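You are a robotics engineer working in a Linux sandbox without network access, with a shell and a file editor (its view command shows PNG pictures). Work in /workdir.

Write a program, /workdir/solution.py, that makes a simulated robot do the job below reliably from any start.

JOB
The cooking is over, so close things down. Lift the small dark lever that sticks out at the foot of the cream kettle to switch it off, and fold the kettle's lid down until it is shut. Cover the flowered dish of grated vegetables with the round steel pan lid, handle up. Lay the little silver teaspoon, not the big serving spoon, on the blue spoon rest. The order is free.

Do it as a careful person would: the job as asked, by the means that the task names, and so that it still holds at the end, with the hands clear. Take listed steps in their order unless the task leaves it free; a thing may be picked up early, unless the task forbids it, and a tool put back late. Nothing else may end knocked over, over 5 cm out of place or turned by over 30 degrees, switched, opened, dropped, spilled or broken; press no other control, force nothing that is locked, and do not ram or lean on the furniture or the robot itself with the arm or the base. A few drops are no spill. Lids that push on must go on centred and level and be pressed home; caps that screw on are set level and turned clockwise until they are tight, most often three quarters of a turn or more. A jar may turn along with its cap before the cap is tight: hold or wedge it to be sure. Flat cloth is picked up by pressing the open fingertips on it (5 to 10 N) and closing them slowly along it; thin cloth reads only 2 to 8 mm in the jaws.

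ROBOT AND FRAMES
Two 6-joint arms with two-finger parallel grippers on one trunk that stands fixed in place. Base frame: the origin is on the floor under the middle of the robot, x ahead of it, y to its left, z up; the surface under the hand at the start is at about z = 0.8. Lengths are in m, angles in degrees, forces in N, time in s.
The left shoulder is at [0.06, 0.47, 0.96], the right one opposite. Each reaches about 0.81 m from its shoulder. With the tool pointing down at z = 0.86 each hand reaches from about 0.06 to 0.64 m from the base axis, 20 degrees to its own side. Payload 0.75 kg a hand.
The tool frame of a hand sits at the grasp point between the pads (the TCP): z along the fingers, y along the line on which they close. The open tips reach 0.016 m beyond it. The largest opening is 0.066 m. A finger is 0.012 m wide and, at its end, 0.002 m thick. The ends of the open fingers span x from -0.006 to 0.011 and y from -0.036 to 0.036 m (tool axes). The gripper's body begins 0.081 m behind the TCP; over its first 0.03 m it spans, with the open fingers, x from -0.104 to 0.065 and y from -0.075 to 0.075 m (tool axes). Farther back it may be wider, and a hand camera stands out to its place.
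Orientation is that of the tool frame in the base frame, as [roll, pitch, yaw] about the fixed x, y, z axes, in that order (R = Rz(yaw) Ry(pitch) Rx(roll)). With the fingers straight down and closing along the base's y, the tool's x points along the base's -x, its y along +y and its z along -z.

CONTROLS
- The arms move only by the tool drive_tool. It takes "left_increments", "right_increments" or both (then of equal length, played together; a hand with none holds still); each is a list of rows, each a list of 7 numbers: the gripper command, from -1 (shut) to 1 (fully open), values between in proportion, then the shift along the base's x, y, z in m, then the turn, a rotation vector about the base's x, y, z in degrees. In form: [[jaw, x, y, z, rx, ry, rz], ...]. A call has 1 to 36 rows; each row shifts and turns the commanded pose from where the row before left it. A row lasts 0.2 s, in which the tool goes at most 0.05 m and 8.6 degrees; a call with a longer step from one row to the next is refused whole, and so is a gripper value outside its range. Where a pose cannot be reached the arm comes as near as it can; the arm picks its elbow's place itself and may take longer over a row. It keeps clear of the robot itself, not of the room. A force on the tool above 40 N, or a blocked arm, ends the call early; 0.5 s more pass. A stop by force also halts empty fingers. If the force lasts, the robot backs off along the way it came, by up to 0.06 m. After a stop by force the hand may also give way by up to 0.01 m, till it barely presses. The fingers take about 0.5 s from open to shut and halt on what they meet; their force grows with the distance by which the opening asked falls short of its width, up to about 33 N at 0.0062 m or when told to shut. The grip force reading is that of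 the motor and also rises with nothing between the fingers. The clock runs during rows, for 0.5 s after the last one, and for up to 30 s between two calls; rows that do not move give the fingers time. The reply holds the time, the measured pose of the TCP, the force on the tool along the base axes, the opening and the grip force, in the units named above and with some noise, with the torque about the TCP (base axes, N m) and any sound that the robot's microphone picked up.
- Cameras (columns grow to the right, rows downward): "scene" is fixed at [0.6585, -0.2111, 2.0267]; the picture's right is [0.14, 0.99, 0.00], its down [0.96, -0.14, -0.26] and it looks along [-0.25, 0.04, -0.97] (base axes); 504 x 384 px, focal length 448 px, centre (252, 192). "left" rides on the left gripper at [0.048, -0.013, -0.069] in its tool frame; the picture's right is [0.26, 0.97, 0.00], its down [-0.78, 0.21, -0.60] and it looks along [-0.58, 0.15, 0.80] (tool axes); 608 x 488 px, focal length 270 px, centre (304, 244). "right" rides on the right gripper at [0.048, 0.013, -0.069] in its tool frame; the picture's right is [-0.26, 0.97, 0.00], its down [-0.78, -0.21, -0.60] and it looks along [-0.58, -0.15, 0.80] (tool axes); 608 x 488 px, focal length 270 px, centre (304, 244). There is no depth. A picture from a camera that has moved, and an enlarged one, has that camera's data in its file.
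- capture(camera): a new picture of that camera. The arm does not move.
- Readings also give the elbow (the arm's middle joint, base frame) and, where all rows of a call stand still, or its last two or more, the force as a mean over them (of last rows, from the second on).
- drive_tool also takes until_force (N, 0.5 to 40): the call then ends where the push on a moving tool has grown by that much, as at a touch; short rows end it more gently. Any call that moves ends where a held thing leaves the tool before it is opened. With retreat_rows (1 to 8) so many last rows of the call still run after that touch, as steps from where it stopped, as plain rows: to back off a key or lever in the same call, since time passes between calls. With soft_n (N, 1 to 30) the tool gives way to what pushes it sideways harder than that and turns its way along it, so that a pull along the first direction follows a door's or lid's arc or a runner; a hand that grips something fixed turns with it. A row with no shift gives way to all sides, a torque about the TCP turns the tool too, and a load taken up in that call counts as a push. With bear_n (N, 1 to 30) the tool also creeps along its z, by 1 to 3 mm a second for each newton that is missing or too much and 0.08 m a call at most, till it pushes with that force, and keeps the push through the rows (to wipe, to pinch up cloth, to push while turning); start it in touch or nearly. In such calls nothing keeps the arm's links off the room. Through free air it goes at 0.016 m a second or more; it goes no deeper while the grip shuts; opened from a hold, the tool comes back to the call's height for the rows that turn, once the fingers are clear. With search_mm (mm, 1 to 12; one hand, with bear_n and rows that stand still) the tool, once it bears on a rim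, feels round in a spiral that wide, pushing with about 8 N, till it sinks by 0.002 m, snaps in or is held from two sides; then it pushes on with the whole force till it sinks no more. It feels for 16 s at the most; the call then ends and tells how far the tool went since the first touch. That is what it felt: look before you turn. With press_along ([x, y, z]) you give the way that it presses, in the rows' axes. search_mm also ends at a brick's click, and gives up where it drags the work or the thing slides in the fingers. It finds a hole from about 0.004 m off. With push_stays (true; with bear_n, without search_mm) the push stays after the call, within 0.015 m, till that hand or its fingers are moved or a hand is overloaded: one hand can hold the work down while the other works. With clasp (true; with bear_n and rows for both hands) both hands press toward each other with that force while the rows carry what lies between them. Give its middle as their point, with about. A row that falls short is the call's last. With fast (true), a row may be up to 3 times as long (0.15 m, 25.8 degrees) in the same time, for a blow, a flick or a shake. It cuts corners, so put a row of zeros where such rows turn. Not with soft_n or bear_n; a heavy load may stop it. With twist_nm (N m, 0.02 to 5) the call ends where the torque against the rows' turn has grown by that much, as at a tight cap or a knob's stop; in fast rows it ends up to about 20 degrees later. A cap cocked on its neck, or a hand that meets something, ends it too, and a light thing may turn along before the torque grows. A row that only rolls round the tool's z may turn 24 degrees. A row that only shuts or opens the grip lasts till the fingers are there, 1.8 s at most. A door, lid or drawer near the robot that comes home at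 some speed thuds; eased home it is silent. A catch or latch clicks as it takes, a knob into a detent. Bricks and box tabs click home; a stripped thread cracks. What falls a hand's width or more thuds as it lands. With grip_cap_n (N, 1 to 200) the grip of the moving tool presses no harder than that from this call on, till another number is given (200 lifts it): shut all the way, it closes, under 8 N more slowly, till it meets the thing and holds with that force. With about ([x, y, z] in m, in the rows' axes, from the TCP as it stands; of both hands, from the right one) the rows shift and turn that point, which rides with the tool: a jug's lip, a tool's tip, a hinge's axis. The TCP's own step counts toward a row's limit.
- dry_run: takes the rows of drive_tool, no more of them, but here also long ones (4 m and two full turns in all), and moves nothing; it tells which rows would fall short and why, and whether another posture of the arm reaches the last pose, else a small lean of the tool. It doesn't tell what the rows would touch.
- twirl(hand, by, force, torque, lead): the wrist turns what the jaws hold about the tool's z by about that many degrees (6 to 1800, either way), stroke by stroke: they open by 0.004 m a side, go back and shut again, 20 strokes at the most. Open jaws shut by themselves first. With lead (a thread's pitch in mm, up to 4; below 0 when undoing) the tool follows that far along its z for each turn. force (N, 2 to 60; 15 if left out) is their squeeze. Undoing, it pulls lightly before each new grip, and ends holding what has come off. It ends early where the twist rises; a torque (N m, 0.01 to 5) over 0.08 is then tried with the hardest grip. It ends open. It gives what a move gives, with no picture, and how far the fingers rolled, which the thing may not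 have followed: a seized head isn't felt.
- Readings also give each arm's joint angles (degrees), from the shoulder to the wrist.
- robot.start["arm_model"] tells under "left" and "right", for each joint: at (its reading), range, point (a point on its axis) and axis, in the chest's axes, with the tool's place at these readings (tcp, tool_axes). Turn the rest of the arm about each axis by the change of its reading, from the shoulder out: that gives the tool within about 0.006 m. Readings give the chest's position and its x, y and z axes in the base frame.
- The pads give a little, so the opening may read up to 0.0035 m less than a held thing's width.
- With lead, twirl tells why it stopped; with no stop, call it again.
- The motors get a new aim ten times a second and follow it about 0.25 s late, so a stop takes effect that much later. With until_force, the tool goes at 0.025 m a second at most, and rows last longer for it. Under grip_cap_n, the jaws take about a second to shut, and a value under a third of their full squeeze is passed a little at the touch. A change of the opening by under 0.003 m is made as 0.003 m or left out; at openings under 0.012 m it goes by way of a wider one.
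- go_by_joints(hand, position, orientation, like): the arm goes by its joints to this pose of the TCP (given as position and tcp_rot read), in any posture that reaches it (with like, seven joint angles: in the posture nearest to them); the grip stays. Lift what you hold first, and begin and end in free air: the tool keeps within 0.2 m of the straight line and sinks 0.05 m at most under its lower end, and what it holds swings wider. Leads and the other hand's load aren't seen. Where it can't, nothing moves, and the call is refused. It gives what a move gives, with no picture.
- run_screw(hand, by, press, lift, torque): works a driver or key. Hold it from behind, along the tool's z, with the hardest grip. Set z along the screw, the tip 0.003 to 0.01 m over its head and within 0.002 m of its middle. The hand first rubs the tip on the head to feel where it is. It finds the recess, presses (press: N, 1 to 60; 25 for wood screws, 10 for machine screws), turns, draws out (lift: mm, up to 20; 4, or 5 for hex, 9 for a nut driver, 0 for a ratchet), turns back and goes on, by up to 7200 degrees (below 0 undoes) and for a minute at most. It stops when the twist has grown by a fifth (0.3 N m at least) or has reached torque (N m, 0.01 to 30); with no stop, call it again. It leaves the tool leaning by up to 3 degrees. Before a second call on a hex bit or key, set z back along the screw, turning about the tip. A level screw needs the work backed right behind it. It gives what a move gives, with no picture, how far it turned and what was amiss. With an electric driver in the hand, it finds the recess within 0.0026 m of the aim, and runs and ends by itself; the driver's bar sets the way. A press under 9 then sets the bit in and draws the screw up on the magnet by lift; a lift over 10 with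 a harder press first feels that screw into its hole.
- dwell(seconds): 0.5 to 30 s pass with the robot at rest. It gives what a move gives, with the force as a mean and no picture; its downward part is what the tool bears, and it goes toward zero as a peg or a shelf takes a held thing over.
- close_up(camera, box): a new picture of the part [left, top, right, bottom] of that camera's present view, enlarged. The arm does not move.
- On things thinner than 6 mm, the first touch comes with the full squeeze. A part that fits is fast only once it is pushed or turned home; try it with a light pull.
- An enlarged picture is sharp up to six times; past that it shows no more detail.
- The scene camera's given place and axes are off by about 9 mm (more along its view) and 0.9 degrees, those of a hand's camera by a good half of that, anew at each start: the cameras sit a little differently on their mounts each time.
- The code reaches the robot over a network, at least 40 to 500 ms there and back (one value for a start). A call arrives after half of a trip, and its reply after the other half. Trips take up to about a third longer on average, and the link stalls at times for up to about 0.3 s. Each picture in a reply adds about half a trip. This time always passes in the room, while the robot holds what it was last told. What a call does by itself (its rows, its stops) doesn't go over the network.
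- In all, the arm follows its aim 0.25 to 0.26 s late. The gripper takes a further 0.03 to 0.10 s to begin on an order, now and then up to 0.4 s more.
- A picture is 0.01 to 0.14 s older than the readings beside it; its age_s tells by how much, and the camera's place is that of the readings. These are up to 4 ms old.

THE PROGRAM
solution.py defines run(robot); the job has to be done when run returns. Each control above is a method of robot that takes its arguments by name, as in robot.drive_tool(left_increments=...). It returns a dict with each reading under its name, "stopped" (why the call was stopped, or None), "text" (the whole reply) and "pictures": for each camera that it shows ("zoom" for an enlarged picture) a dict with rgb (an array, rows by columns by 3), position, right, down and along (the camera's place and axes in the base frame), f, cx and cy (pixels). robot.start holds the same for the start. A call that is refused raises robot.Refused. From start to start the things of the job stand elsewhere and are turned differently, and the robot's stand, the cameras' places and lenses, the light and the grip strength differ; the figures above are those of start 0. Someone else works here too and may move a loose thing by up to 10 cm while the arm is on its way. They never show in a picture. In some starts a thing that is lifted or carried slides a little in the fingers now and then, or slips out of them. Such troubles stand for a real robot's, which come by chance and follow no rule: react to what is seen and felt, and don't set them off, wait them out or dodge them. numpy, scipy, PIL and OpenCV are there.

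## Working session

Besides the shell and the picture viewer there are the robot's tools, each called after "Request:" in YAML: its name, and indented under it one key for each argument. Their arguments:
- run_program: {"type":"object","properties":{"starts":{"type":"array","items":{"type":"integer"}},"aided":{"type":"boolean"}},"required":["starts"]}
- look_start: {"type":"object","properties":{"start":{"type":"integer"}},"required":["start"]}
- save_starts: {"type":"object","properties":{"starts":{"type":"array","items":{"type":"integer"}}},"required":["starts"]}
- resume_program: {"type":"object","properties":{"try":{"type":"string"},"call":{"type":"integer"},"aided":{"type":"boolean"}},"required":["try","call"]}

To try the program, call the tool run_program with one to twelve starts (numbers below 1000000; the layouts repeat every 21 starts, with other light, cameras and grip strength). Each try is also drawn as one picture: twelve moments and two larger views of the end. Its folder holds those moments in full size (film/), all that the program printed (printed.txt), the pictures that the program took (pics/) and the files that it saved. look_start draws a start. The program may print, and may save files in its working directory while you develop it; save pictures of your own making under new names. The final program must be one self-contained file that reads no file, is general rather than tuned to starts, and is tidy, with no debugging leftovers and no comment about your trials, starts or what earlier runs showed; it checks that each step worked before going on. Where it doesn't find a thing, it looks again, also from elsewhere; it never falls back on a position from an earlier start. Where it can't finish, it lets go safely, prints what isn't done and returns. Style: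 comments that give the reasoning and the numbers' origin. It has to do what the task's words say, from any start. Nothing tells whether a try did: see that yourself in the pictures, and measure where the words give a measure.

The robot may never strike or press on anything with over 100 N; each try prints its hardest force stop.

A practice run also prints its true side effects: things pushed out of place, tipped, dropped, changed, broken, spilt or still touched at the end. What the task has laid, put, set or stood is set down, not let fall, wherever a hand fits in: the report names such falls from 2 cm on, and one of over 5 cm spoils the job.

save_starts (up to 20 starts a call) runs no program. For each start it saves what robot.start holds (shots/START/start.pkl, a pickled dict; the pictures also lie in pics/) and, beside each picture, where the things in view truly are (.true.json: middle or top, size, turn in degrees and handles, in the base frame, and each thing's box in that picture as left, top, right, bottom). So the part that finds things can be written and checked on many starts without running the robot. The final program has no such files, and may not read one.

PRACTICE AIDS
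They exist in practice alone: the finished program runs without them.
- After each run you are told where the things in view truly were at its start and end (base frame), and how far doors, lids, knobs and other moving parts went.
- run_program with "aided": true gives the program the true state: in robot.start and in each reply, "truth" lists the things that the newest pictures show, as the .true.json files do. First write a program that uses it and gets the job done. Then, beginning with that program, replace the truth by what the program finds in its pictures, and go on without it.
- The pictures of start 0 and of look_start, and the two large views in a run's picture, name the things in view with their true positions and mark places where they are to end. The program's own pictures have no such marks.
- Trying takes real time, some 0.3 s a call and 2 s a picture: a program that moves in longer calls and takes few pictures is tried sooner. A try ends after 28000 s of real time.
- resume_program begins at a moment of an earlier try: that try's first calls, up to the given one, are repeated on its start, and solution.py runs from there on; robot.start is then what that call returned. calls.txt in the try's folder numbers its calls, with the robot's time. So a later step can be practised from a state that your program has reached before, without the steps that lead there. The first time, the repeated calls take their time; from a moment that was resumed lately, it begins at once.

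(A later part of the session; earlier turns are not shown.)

View /workdir/tmp/m.png

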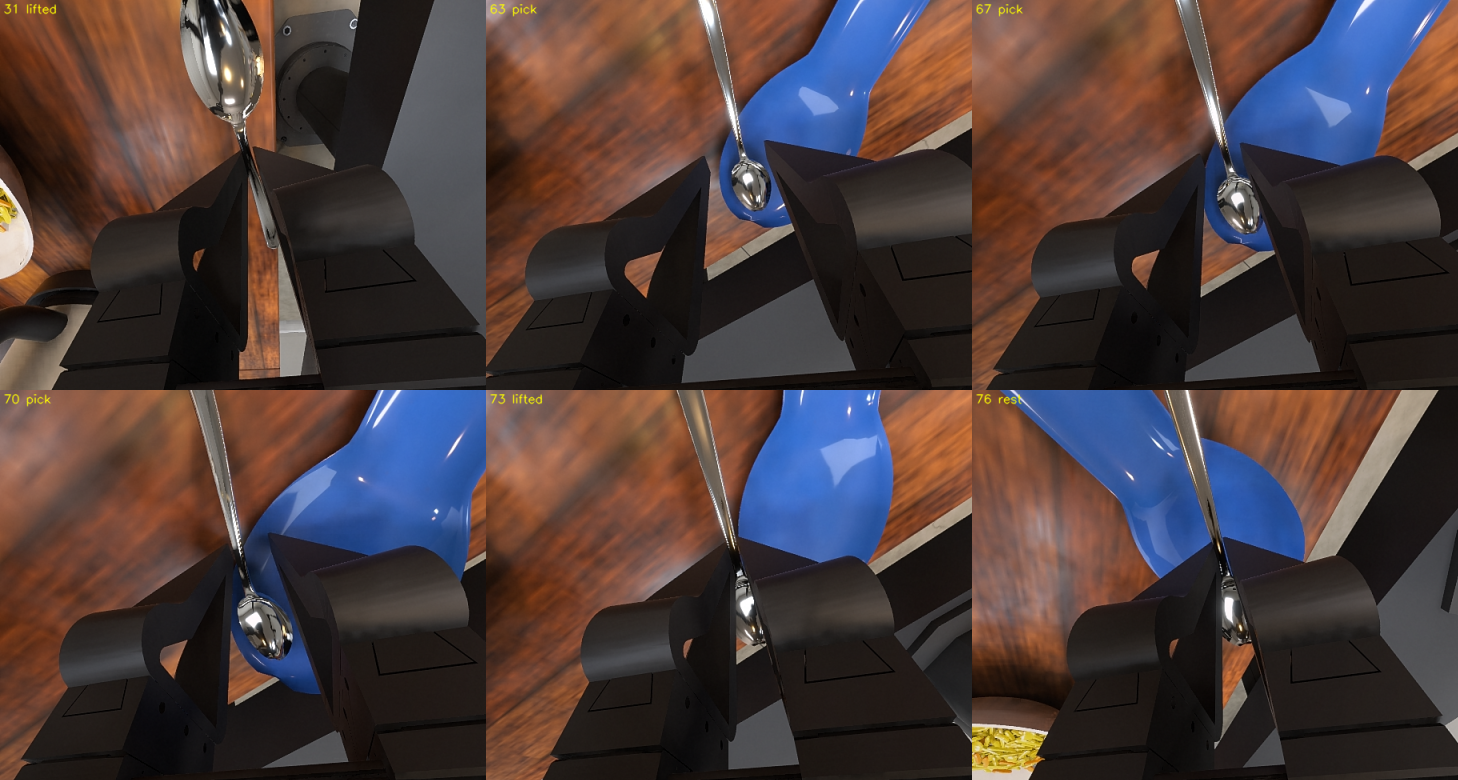

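```bash
cd /workdir && wc -l dev/src/*.py && cat dev/build.sh && cat dev/src/00_head.py dev/src/10_geom.py dev/src/20_map.py
```

```text
   31 dev/src/00_head.py
  136 dev/src/10_geom.py
  130 dev/src/20_map.py
   32 dev/src/25_scene.py
  287 dev/src/30_arm.py
  312 dev/src/40_find.py
   61 dev/src/42_solid.py
   97 dev/src/45_kettle.py
  266 dev/src/50_job.py
  376 dev/src/60_steps.py
 1728 total
#!/bin/bash
# build.sh [test file]: solution.py = sources (+ logger and a test driver while developing)
cd /workdir
cat dev/src/*.py > dev/lib.py
if [ -n "$1" ]; then cat dev/lib.py "$@" dev/spy.py > solution.py; else grep -v '# DEV$' dev/lib.py > solution.py; fi
python3 -m py_compile solution.py && wc -l solution.py
"""Close the kitchen down: teaspoon on its rest, kettle off and shut, pan lid on the dish.

Everything is measured in one frame: the counter as the scene camera shows it.  The hand
camera finds its own place in that frame by matching the wood grain, which calibrates the
arm to about a millimetre.  The right arm does all the work.  Lengths are in m.
"""
import collections
import contextlib
import copy
import functools
import itertools

import cv2
import numpy as np
from scipy.ndimage import map_coordinates
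from scipy.optimize import least_squares, minimize
from scipy.spatial import cKDTree

TOP = 0.8                                    # height of the counter, from the task
UP = np.array([0.0, 0.0, 1.0])
FULL_OPENING = 0.066
# In the tool's axes.  The task gives the camera's place and the reach of the tips; their
# middle lies 0.0043 m along x, by the fingers' outline in the hand camera.
TIP = np.array([0.0043, 0.0, 0.016])
MOUNT = np.array([0.048, 0.013, -0.0685])


class Trouble(Exception):
    """A step did not work out; the message says how."""


# ---------------------------------------------------------------- geometry

def turn(vector):
    """Rotation matrix of a rotation vector in radians."""
    return cv2.Rodrigues(np.asarray(vector, float))[0]


def turn_vector(matrix):
    """Rotation vector of a rotation matrix; exact for small turns too."""
    half = np.array([matrix[2, 1] - matrix[1, 2], matrix[0, 2] - matrix[2, 0],
                     matrix[1, 0] - matrix[0, 1]]) / 2
    return half if np.trace(matrix) > 2.9999 else cv2.Rodrigues(matrix)[0].ravel()


def upright(matrix):
    """The nearest true rotation to axes that were given rounded."""
    u, _, vt = np.linalg.svd(matrix)
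    return u @ vt


def heading(degrees):
    """Level unit vector in that direction."""
    return np.array([np.cos(np.radians(degrees)), np.sin(np.radians(degrees)), 0.0])


def bearing(vector):
    return float(np.degrees(np.arctan2(vector[1], vector[0])))


def wrap(degrees, period=360):
    return (degrees + period / 2) % period - period / 2


def gap(a, b):
    """Distance between two places, seen from above."""
    return float(np.hypot(a[0] - b[0], a[1] - b[1]))


def at_height(place, z):
    return np.array([place[0], place[1], z])


def circle(centre, radius, count=72):
    angles = np.linspace(0, 2 * np.pi, count, endpoint=False)
    return centre + radius * np.stack([np.cos(angles), np.sin(angles), 0 * angles], -1)


def grid(centre, reach, step):
    """Level raster round a centre; its rows run along x and its columns along y."""
    x, y = (np.arange(-round(r / step), round(r / step) + 1) * step
            for r in np.broadcast_to(reach, 2))
    return centre + np.stack(np.broadcast_arrays(x[:, None], y[None, :], 0.0), -1)


def hand_pose(tip, yaw, lean=0.0, toward=None):
    """A pose of the hand as six numbers between which one can interpolate.

    They are the place of the fingertips, the lean as a level vector in degrees and the
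    yaw, which is not wrapped, so that it also says which way round the wrist turns.  The
    fingers close across the yaw; the camera is on the side away from it.
    """
    return np.r_[tip, lean * heading(yaw if toward is None else toward)[:2], yaw]


def hand_axes(pose):
    lean = turn(np.radians([pose[4], -pose[3], 0]))
    return lean @ turn(np.radians(pose[5]) * UP) @ np.diag([-1.0, 1.0, -1.0])


def shifted(pose, shift):
    return pose + np.r_[shift, 0, 0, 0]


def backed(pose, distance):
    """The pose drawn back along the fingers."""
    return shifted(pose, -distance * hand_axes(pose)[:, 2])


def between(poses, speed):
    """A pose for each row of 0.2 s along straight lines through the poses."""
    rows = []
    for a, b in zip(poses, poses[1:]):
        # 6 degrees leave room for the friction's share under a row's 8.6.
        count = np.ceil(max(np.linalg.norm((b - a)[:3]) / (0.2 * speed), np.linalg.norm((b - a)[3:]) / 6, 1))
        rows += list(np.linspace(a, b, int(count) + 1)[1:])
    return np.array(rows)


def blur(image, sigma):
    return cv2.GaussianBlur(image, (0, 0), sigma)


def pick(image, pixels):
    """Values of a one-channel image at (column, row) places of any shape."""
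    return map_coordinates(image, [pixels[..., 1], pixels[..., 0]], order=1, mode='nearest')


class View:
    """A picture with its camera's place.  'free' is 0 where the fingers hide the room."""

    def __init__(self, picture):
        self.rgb = np.asarray(picture['rgb'], np.float32)
        self.focal = float(picture['f'])
        self.centre = np.array([picture['cx'], picture['cy']], float) - 0.5
        self.place = np.array(picture['position'], float)
        self.axes = upright(np.column_stack([picture[k] for k in ('right', 'down', 'along')]))
        self.free = np.ones(self.rgb.shape[:2], np.float32)

    def moved(self, place, axes):
        other = copy.copy(self)
        other.place, other.axes = place, axes
        return other

    def project(self, points):
        local = (np.asarray(points, float) - self.place) @ self.axes
        return self.centre + self.focal * local[..., :2] / np.maximum(local[..., 2:], 1e-3)

    def rays(self, pixels):
        flat = (np.asarray(pixels, float) - self.centre) / self.focal
        return np.concatenate([flat, np.ones(flat.shape[:-1] + (1,))], -1) @ self.axes.T

    def on_level(self, pixels, z):
        rays = self.rays(pixels)
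        return self.place + rays * (z - self.place[2]) / rays[..., 2:]

    def sample(self, image, points):
        """The image's values where these points show; 0 outside the picture."""
        pixels = self.project(points).astype(np.float32)
        table = pixels if pixels.ndim == 3 else pixels[None]
        values = cv2.remap(image, table, None, cv2.INTER_LINEAR)
        return values if pixels.ndim == 3 else values[0]

    def sees(self, points):
        return self.sample(self.free, points) > 0.99


# ---------------------------------------------------------------- the counter as a map

def wood(view):
    """1 where the picture shows bare counter: its red is 1.4 to 1.8 times its green."""
    red, green, blue = np.moveaxis(blur(view.rgb, 1) + 2, -1, 0)
    return ((red > 1.22 * green) & (red > 1.3 * blue) & (red > 30)) * view.free


def grain(view, points, margin):
    """The wood's grain on a raster, coarse and fine, and where the raster shows wood.

    Red minus blue is free of the white glare, which differs between cameras.  Each band
    is scaled to the same contrast everywhere, so that exposure does not matter.
    """
    bare = cv2.erode(wood(view), np.ones((margin, margin)), borderValue=0)
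    mask = (view.sample(bare, points) > 0.99).astype(np.float32)
    tone = np.log(np.maximum(view.rgb[..., 0] - view.rgb[..., 2], 0) + 8)
    tone = view.sample(tone, points)

    def mean(values, sigma):
        return blur(values * mask, sigma) / np.maximum(blur(mask, sigma), 1e-3)

    def band(small, large):
        detail = mean(tone, small) - mean(tone, large)
        return mask * detail / np.sqrt(mean(detail ** 2, 2 * large) + 1e-4)

    return band(2.2, 12), band(1, 6), mask


class CounterMap:
    """The grain of the counter from above, in which a hand camera can find its place."""

    STEP = 0.0015

    def __init__(self, views, centre, reach):
        points = grid(centre, reach, self.STEP)
        self.corner = points[0, 0]
        self.coarse, self.fine, self.mask = np.zeros((3,) + points.shape[:2], np.float32)
        for view in views:
            inside = cv2.erode(view.sees(points).astype(np.uint8), np.ones((7, 7))) > 0
            for layer, part in zip((self.coarse, self.fine, self.mask), grain(view, points, 3)):
                layer[inside] = part[inside]

    def read(self, layer, points):
        cells = ((points - self.corner)[..., 1::-1] / self.STEP).astype(np.float32)
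        table = cells if cells.ndim == 3 else cells[None]
        return cv2.remap(layer, table, None, cv2.INTER_LINEAR).reshape(points.shape[:-1])

    def patch(self, view):
        """The grain that a hand camera sees, out to where its view gets too flat."""
        below = at_height(view.place, TOP)
        reach = min(2.4 * (view.place[2] - TOP), 0.45)
        points = grid(below, reach, self.STEP)
        coarse, fine, mask = grain(view, points, 7)
        mask *= np.linalg.norm(points - below, axis=-1) < reach
        return points, coarse * mask, fine * mask, mask

    def candidates(self, view, points, values, mask, tilt, shift):
        """The best few camera poses within that tilt (degrees) and shift, by correlation."""
        step = 3 * self.STEP
        cells = np.argwhere(mask > 0)
        (top, left), (bottom, right) = cells.min(0), cells.max(0)
        box = np.array([[left, top], [right, top], [right, bottom], [left, bottom]])
        marks = np.vstack([points[box[:, 1], box[:, 0]], points[mask > 0].mean(0)])
        centre = marks[:4].mean(0)
        raster = grid(centre, (marks[2] - centre)[:2], step)
        ground = self.read(self.coarse, grid(centre, (marks[2] - centre)[:2] + shift, step))
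        slack = (np.array(ground.shape) - raster.shape[:2]) / 2
        found = []
        for angles in itertools.product(np.arange(-tilt, tilt + 1, 2.0), repeat=3):
            if np.linalg.norm(angles) > 1.15 * tilt:
                continue
            tipped = turn(np.radians(angles))
            rays = (marks - view.place) @ tipped.T
            landed = view.place + rays * (TOP - view.place[2]) / rays[:, 2:]
            back = marks[4] - landed[4]
            corners = (landed[:4] + back - raster[0, 0])[:, 1::-1] / step
            warp = cv2.getPerspectiveTransform(np.float32(box), np.float32(corners))
            piece = cv2.warpPerspective(values, warp, raster.shape[1::-1])
            _, peak, _, (column, row) = cv2.minMaxLoc(cv2.matchTemplate(ground, piece, cv2.TM_CCORR))
            offset = back + np.r_[([row, column] - slack) * step, 0]
            found.append((peak / np.sqrt(np.sum(piece ** 2) + 1),
                          view.moved(view.place + offset, tipped @ view.axes)))
        return [guess for _, guess in sorted(found, key=lambda f: -f[0])[:6]]

    def align(self, view, rays, values, mask, layer):
        """Gauss-Newton fit of the camera's pose to one layer; rays are in its own axes."""
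        skip = 1 + int(np.sqrt(mask.sum() / 8000))
        chosen = mask[::skip, ::skip] > 0
        rays, values = rays[::skip, ::skip][chosen], values[::skip, ::skip][chosen]
        if len(values) < 200:
            return 0.0, view, None
        slopes = [cv2.Sobel(layer, cv2.CV_32F, *d, scale=1 / 8 / self.STEP) for d in ((0, 1), (1, 0))]
        for _ in range(12):
            arms = rays @ view.axes.T
            arms *= (TOP - view.place[2]) / np.minimum(arms[:, 2:], -1e-3)
            points = view.place + arms
            mapped, known = self.read(layer, points), self.read(self.mask, points) > 0.99
            slope = np.column_stack([self.read(s, points) for s in slopes])
            slope = np.column_stack([slope, -np.sum(slope * arms[:, :2], 1) / arms[:, 2]])
            jacobian = np.column_stack([slope, np.cross(arms, slope)])
            weight = known / (1 + ((values - mapped) / 0.7) ** 2)
            normal = jacobian.T @ (jacobian * weight[:, None])
            step = 1.3 * np.linalg.solve(normal + np.diag([1e4] * 3 + [1e2] * 3),
                                         jacobian.T @ (weight * (values - mapped)))
            view = view.moved(view.place + step[:3], turn(step[3:]) @ view.axes)
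        values, mapped = values[known], mapped[known]
        match = values @ mapped / np.sqrt((values @ values) * (mapped @ mapped) + 1e-9)
        # The blur ties some ten cells together, so only every tenth counts as news.
        return match * min(1, known.mean() / 0.7), view, normal * skip ** 2 / 10

    def locate(self, view, tilt, shift):
        """(correlation, view at its true pose, information matrix of that pose)."""
        points, coarse, _, mask = self.patch(view)
        if mask.sum() < 2000:
            return 0.0, view, None
        rays = (points - view.place) @ view.axes
        guesses = self.candidates(view, points, coarse, mask, tilt, shift) if tilt else [view]
        result = max((self.align(g, rays, coarse, mask, self.coarse) for g in guesses),
                     key=lambda r: r[0])
        for sharp in (False, True):
            view = result[1]
            if result[0] < 0.3 or view.place[2] < TOP + 0.02:
                return 0.0, view, None
            points, coarse, fine, mask = self.patch(view)
            result = self.align(view, (points - view.place) @ view.axes, fine if sharp else coarse,
                                mask, self.fine if sharp else self.coarse)
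        return result
```

```bash
cd /workdir && cat dev/src/25_scene.py dev/src/30_arm.py
```

```text
def scene_view(robot, centre, reach, detail):
    """The scene camera's view of a patch of the counter, pieced together from close-ups.

    'detail' is the size of a pixel on the counter.  Each close-up has an exposure of its
    own, so each is scaled to the whole picture's.
    """
    whole = View(robot.capture(camera='scene')['pictures']['scene'])
    size = np.array(whole.rgb.shape[1::-1])
    wanted = whole.project(grid(centre, reach, 0.01)).reshape(-1, 2)
    wanted = np.clip(wanted, 0, size - 1)
    low, high = np.floor(wanted.min(0)), np.ceil(wanted.max(0)) + 1
    zoom = np.clip(np.linalg.norm(centre - whole.place) / whole.focal / detail, 1.2, 6)
    tile = np.round(size / zoom)
    view = copy.copy(whole)
    view.focal, view.centre = whole.focal * zoom, (whole.centre - low) * zoom
    columns, rows = np.int32((high - low) * zoom)
    points = view.place + view.rays(np.stack(np.meshgrid(np.arange(columns), np.arange(rows)), -1))
    view.rgb, view.free = whole.sample(whole.rgb, points), whole.sample(whole.free, points)
    counts = np.ceil(np.maximum((high - low - 4) / (tile - 4), 1)).astype(int)
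    starts = [np.linspace(a, b - t, n) if n > 1 else [(a + b - t) / 2]
              for a, b, t, n in zip(low, high, tile, counts)]
    for corner in itertools.product(*starts):
        corner = np.clip(np.round(corner), 0, size - tile)
        if not np.all((wanted >= corner) & (wanted < corner + tile), 1).any():
            continue
        box = [int(edge) for edge in np.r_[corner, corner + tile]]
        part = View(robot.close_up(camera='scene', box=box)['pictures']['zoom'])
        inside, pixels = part.sees(points), part.sample(part.rgb, points)
        view.rgb[inside] = pixels[inside] * view.rgb[inside].mean(0) / pixels[inside].mean(0)
    return view


# ---------------------------------------------------------------- the arm

def read_axes(reply):
    roll, pitch, yaw = np.radians(reply['right_tcp_rot'])
    return turn([0, 0, yaw]) @ turn([0, pitch, 0]) @ turn([roll, 0, 0])


class Chain:
    """Kinematics of the right arm as its readings have it, for the fingertips."""

    def __init__(self, start):
        model = start['arm_model']['right']
        self.used = [i for i, (low, high) in enumerate(model['range']) if high > low]
        chest, frame = np.array(start['chest position']), np.array(start['chest axes']).T
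        self.zero = np.radians(model['at'])[self.used]
        self.limits = np.radians(model['range'])[self.used]
        self.points = chest + np.array(model['point'])[self.used] @ frame.T
        axes = np.array(model['axis'])[self.used] @ frame.T
        self.axes = axes / np.linalg.norm(axes, axis=1, keepdims=True)
        self.tool = upright(frame @ np.array(model['tool_axes']).T)
        self.tip = chest + frame @ model['tcp'] + self.tool @ TIP
        self.shoulder = self.points[1]

    def forward(self, joints):
        """(tip, tool axes, points on the joints, axes of the joints)."""
        rotation, shift, points, axes = np.eye(3), np.zeros(3), [], []
        for point, axis, angle in zip(self.points, self.axes, joints - self.zero):
            points.append(rotation @ point + shift)
            axes.append(rotation @ axis)
            rotation = rotation @ turn(axis * angle)
            shift = points[-1] - rotation @ point
        return rotation @ self.tip + shift, rotation @ self.tool, np.array(points), np.array(axes)

    def inverse(self, tip, tool, joints):
        """Joints for that pose, by Newton steps from the given ones; None if out of reach."""
        for _ in range(40):
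            place, axes, points, spins = self.forward(joints)
            miss = np.r_[tip - place, turn_vector(tool @ axes.T)]
            if np.abs(miss).max() < 2e-5:
                return joints
            jacobian = np.vstack([np.cross(spins, place - points).T, spins.T])
            step = np.linalg.solve(jacobian.T @ jacobian + 1e-6 * np.eye(6), jacobian.T @ miss)
            joints = joints + step * min(1, 0.3 / np.abs(step).max())
        return None


def finger_edges(view, camera, opening):
    """Pixels along the outline of both fingertips, and the normals that point off them.

    The corners and slopes are those of the fingers in the hand camera's pictures.
    """
    along = np.linspace(0.1, 0.9, 12)[:, None]
    pixels, normals = [], []
    for side in (-1, 1):
        outer, near, far = np.array([[0.0092, side * (opening / 2 + 0.0024), TIP[2]],
                                     [0.0092, side * opening / 2, TIP[2]],
                                     [-0.0006, side * opening / 2, TIP[2]]])
        for a, b in ((outer + 0.03 * np.array([0.203, side * 0.43, -1]), outer), (near, far),
                     (far, far + 0.03 * np.array([-0.36, side * 0.1, -1]))):
            line = view.project(a + along * (b - a) - camera[..., None, :])
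            run = line[..., -1:, :] - line[..., :1, :]
            run *= side / np.linalg.norm(run, axis=-1, keepdims=True)
            pixels.append(line)
            normals.append(np.broadcast_to(run[..., ::-1] * [-1, 1], line.shape))
    return np.concatenate(pixels, -2), np.concatenate(normals, -2)


def find_mount(views, lens, opening):
    """Where the hand camera really sits, from the outline of the open fingers.

    The fingers are black and stay put, so the brightest of several views shows them
    against a light ground.  The mount may be a centimetre or more from the given one.
    """
    image = blur(np.max([v.rgb.max(-1) for v in views], 0), 1)
    view = views[0].moved(np.zeros(3), lens)
    offsets = np.arange(-0.015, 0.0151, 0.0015)
    trials = MOUNT + np.array(list(itertools.product(offsets, repeat=3)))
    pixels, normals = finger_edges(view, trials, opening)
    soft = np.log(blur(image, 2) + 15)
    inside, outside = pick(soft, pixels - 5 * normals), pick(soft, pixels + 5 * normals)
    mount = trials[np.argmax(np.mean(np.minimum(outside - inside, 0.7) - 0.5 * inside, 1))]
    for reach in (8, 4, 3):
        pixels, normals = finger_edges(view, mount, opening)
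        across = np.arange(-reach, reach + 0.1, 0.25)
        probes = pixels[:, None] + across[:, None] * normals[:, None]
        rise = pick(image, probes + normals[:, None]) - pick(image, probes - normals[:, None])
        edges, clear = pixels + across[rise.argmax(1), None] * normals, rise.max(1) > 15
        mount = least_squares(
            lambda m: np.r_[clear * np.sum((finger_edges(view, m, opening)[0] - edges) * normals, 1),
                            (m - MOUNT) / 0.01], mount, loss='soft_l1', x_scale=1e-3).x
    return mount


class Arm:
    """The right arm, moved and read in the frame of the counter's map."""

    # Spread of what is calibrated: six joint offsets (the task says 2 to 6 degrees at the
    # hand); the map's shift, turn and scale, from the scene camera's 9 mm and 0.9 degrees;
    # and the hand camera's turn on its mount, a good half of that.
    SPREAD = np.array([0.04] * 6 + [0.02] * 3 + [0.015] * 3 + [0.012] + [0.008] * 3)
    PIVOT = np.array([0.45, -0.2, TOP])

    def __init__(self, robot):
        self.robot = robot
        self.chain = Chain(robot.start)
        self.errors = np.zeros(len(self.SPREAD))
        self.sightings = []
        self.mount = MOUNT
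        self.lens = read_axes(robot.start).T @ View(robot.start['pictures']['right']).axes
        self.play = np.zeros(6)
        self.order = FULL_OPENING
        self.note(robot.start)

    def note(self, reply):
        """Take over the readings; the pose is read finer than the joints, so refine them."""
        self.reply = reply
        self.opening = reply['right_width']
        joints = np.radians(reply['right_joint angles'])[self.chain.used]
        axes = read_axes(reply)
        finer = self.chain.inverse(reply['right_position'] + axes @ TIP, axes, joints)
        self.joints = joints if finer is None or np.abs(finer - joints).max() > 0.05 else finer

    # -- where the hand truly is

    def in_map(self, points, errors=None):
        """Points of the base frame in the map."""
        errors = self.errors if errors is None else errors
        return self.PIVOT + errors[6:9] + (1 + errors[12]) * (points - self.PIVOT) @ turn(errors[9:12]).T

    def placed(self, joints, errors=None):
        """Tip and tool axes in the map at these readings."""
        errors = self.errors if errors is None else errors
        tip, axes, _, _ = self.chain.forward(joints + errors[:6])
        return self.in_map(tip, errors), turn(errors[9:12]) @ axes

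    def camera(self, joints, errors=None):
        errors = self.errors if errors is None else errors
        tip, axes = self.placed(joints, errors)
        axes = axes @ turn(errors[13:])
        return tip + axes @ (self.mount - TIP), axes @ self.lens

    def bones(self, joints):
        """Shoulder, elbow and wrist in the map."""
        return self.in_map(self.chain.forward(joints + self.errors[:6])[2][[1, 2, 4]])

    @property
    def tip(self):
        return self.placed(self.joints)[0]

    @property
    def pose(self):
        tip, axes = self.placed(self.joints)
        lean = np.degrees(np.arccos(np.clip(-axes[2, 2], -1, 1)))
        pose = hand_pose(tip, 0, lean, bearing(axes[:, 2]))
        closing = hand_axes(pose).T @ axes[:, 1]
        # The joints tell roughly how far round the hand is, beyond half a turn too.
        waist, _, _, forearm, wrist, roll = self.joints
        rough = np.degrees(waist - roll - forearm * np.cos(wrist))
        pose[5] = rough + wrap(bearing([closing[1], closing[0]]) - rough)
        return pose

    def misfit(self, sighting, errors):
        joints, seen, whiten = sighting
        place, axes = self.camera(joints, errors)
        return whiten @ np.r_[place - seen.place, turn_vector(axes @ seen.axes.T)]

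    def learn(self, joints, seen, information):
        """Fit the arm's errors to all poses at which the hand camera has found itself."""
        # No fit of rigid links is better than about 1 mm and a quarter of a degree.
        floor = np.diag([0.001] * 3 + [0.004] * 3) ** 2
        spread = np.linalg.inv(information + np.eye(6)) + floor
        self.sightings.append((joints, seen, np.linalg.inv(np.linalg.cholesky(spread))))
        self.errors = least_squares(
            lambda e: np.concatenate([self.misfit(s, e) for s in self.sightings] + [e / self.SPREAD]),
            self.errors, x_scale=self.SPREAD, loss='soft_l1', f_scale=2.5).x

    def picture(self):
        """A new picture of the hand camera, at its calibrated pose and with the fingers masked."""
        view = View(self.robot.capture(camera='right')['pictures']['right'])
        own = view.moved(self.mount, self.lens)
        for side in (-1, 1):
            wedge = [[x, side * (self.opening / 2 + y), z]
                     for xs, ys, z in (((-0.003, 0.012), (-0.002, 0.005), 0.018),
                                       ((-0.03, 0.026), (-0.002, 0.036), -0.058))
                     for x in xs for y in ys]
            hull = cv2.convexHull(np.int32(own.project(wedge)))
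            cv2.fillConvexPoly(view.free, hull, 0)
        return view.moved(*self.camera(self.joints))

    # -- planning

    def joints_for(self, pose, near):
        """Readings at which the hand has that pose, or None where the arm can't hold it."""
        errors = self.errors
        back = turn(errors[9:12]).T
        tip = self.PIVOT + back @ (pose[:3] - self.PIVOT - errors[6:9]) / (1 + errors[12])
        joints = self.chain.inverse(tip, back @ hand_axes(pose), near + errors[:6])
        if joints is None:
            return None
        joints = joints - errors[:6]
        room = np.minimum(joints - self.chain.limits[:, 0], self.chain.limits[:, 1] - joints)
        return joints if room.min() > np.radians(3) else None

    def route(self, poses, joints=None):
        """Joints for each of a series of poses, or None if one is out of reach."""
        if joints is None:
            # Start from a middling posture: turned to the place, elbow up, hand down.
            way = bearing(poses[0][:3] - self.chain.shoulder)
            joints = np.radians([way, 20, 90, 0, 70, way - poses[0][5]])
        route = []
        for pose in poses:
            joints = self.joints_for(pose, joints)
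            if joints is None:
                return None
            route.append(joints)
        return route

    # -- moving

    def friction(self, joints):
        """How far each joint trails its command; the shoulder's grows with its load."""
        reach = gap(self.chain.forward(joints)[0], self.chain.shoulder)
        return np.radians([0.12, 0.35 + 1.2 * reach, 0.42, 0.18, 0.18, 0.18])

    def commanded(self, joints):
        tip, axes, _, _ = self.chain.forward(joints + self.play)
        return tip - axes @ TIP, axes

    def drive(self, rows, **options):
        try:
            reply = self.robot.drive_tool(right_increments=np.array(rows, float).tolist(), **options)
        except self.robot.Refused as refusal:
            raise Trouble('the move was refused: %s' % refusal)
        self.note(reply)
        if reply['stopped'] or 'out of reach' in reply['text']:
            self.play = np.zeros(6)
            raise Trouble((reply['stopped'] or 'the arm fell short').split(';')[0])

    def follow(self, route, extra=0.0, patience=2):
        """Drive through these readings, leading each joint by its friction.

        The rows start from where the hand is read to be, so whatever else holds it off
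        its command (sag, a load) is carried along and needs no model.
        """
        jaw = 2 * self.order / FULL_OPENING - 1
        joints, rows = self.joints, []
        place, axes = self.commanded(joints)
        for goal in route:
            band = self.friction(goal)
            self.play = np.clip(self.play + 8 * (goal - joints) + extra, -band, band)
            joints = goal
            next_place, next_axes = self.commanded(joints + extra)
            step = np.r_[next_place - place, np.degrees(turn_vector(next_axes @ axes.T))]
            parts = int(np.ceil(max(np.linalg.norm(step[:3]) / 0.048, np.linalg.norm(step[3:]) / 8.4, 1)))
            rows += [np.r_[jaw, step / parts]] * parts
            place, axes = next_place, next_axes
        rows.append(np.r_[jaw, np.zeros(6)])
        try:
            for first in range(0, len(rows), 36):
                self.drive(rows[first:first + 36])
        except Trouble as trouble:
            # With the elbow nearly straight, the joints' friction alone can read as 40 N.
            if not patience or 'force' not in str(trouble) or self.joints[2] > np.radians(70):
                raise
            reached = np.argmin(np.abs(route - self.joints).max(1))
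            self.follow(route[reached:], patience=patience - 1)

    def move(self, *poses, speed=0.15, within=None):
        """Go through the poses; with 'within', creep on till the tips are that near."""
        route = self.route(between((self.pose,) + poses, speed), self.joints)
        if route is None:
            raise Trouble('the way is out of reach')
        self.follow(route)
        stuck = np.zeros(6, bool)
        for _ in range(5 if within else 0):
            if np.linalg.norm(self.tip - poses[-1][:3]) < within:
                break
            before, miss = self.joints, route[-1] - self.joints
            # A joint that did not answer a small step is still inside its friction.
            self.follow(route[-1:], stuck * np.sign(miss) * np.radians(0.15))
            stuck = (np.abs(self.joints - before) < 0.3 * np.abs(miss)) & (np.abs(miss) > np.radians(0.1))

    def set_opening(self, opening, **options):
        self.order = opening
        self.drive([np.r_[2 * opening / FULL_OPENING - 1, np.zeros(6)]] * 2, **options)
```

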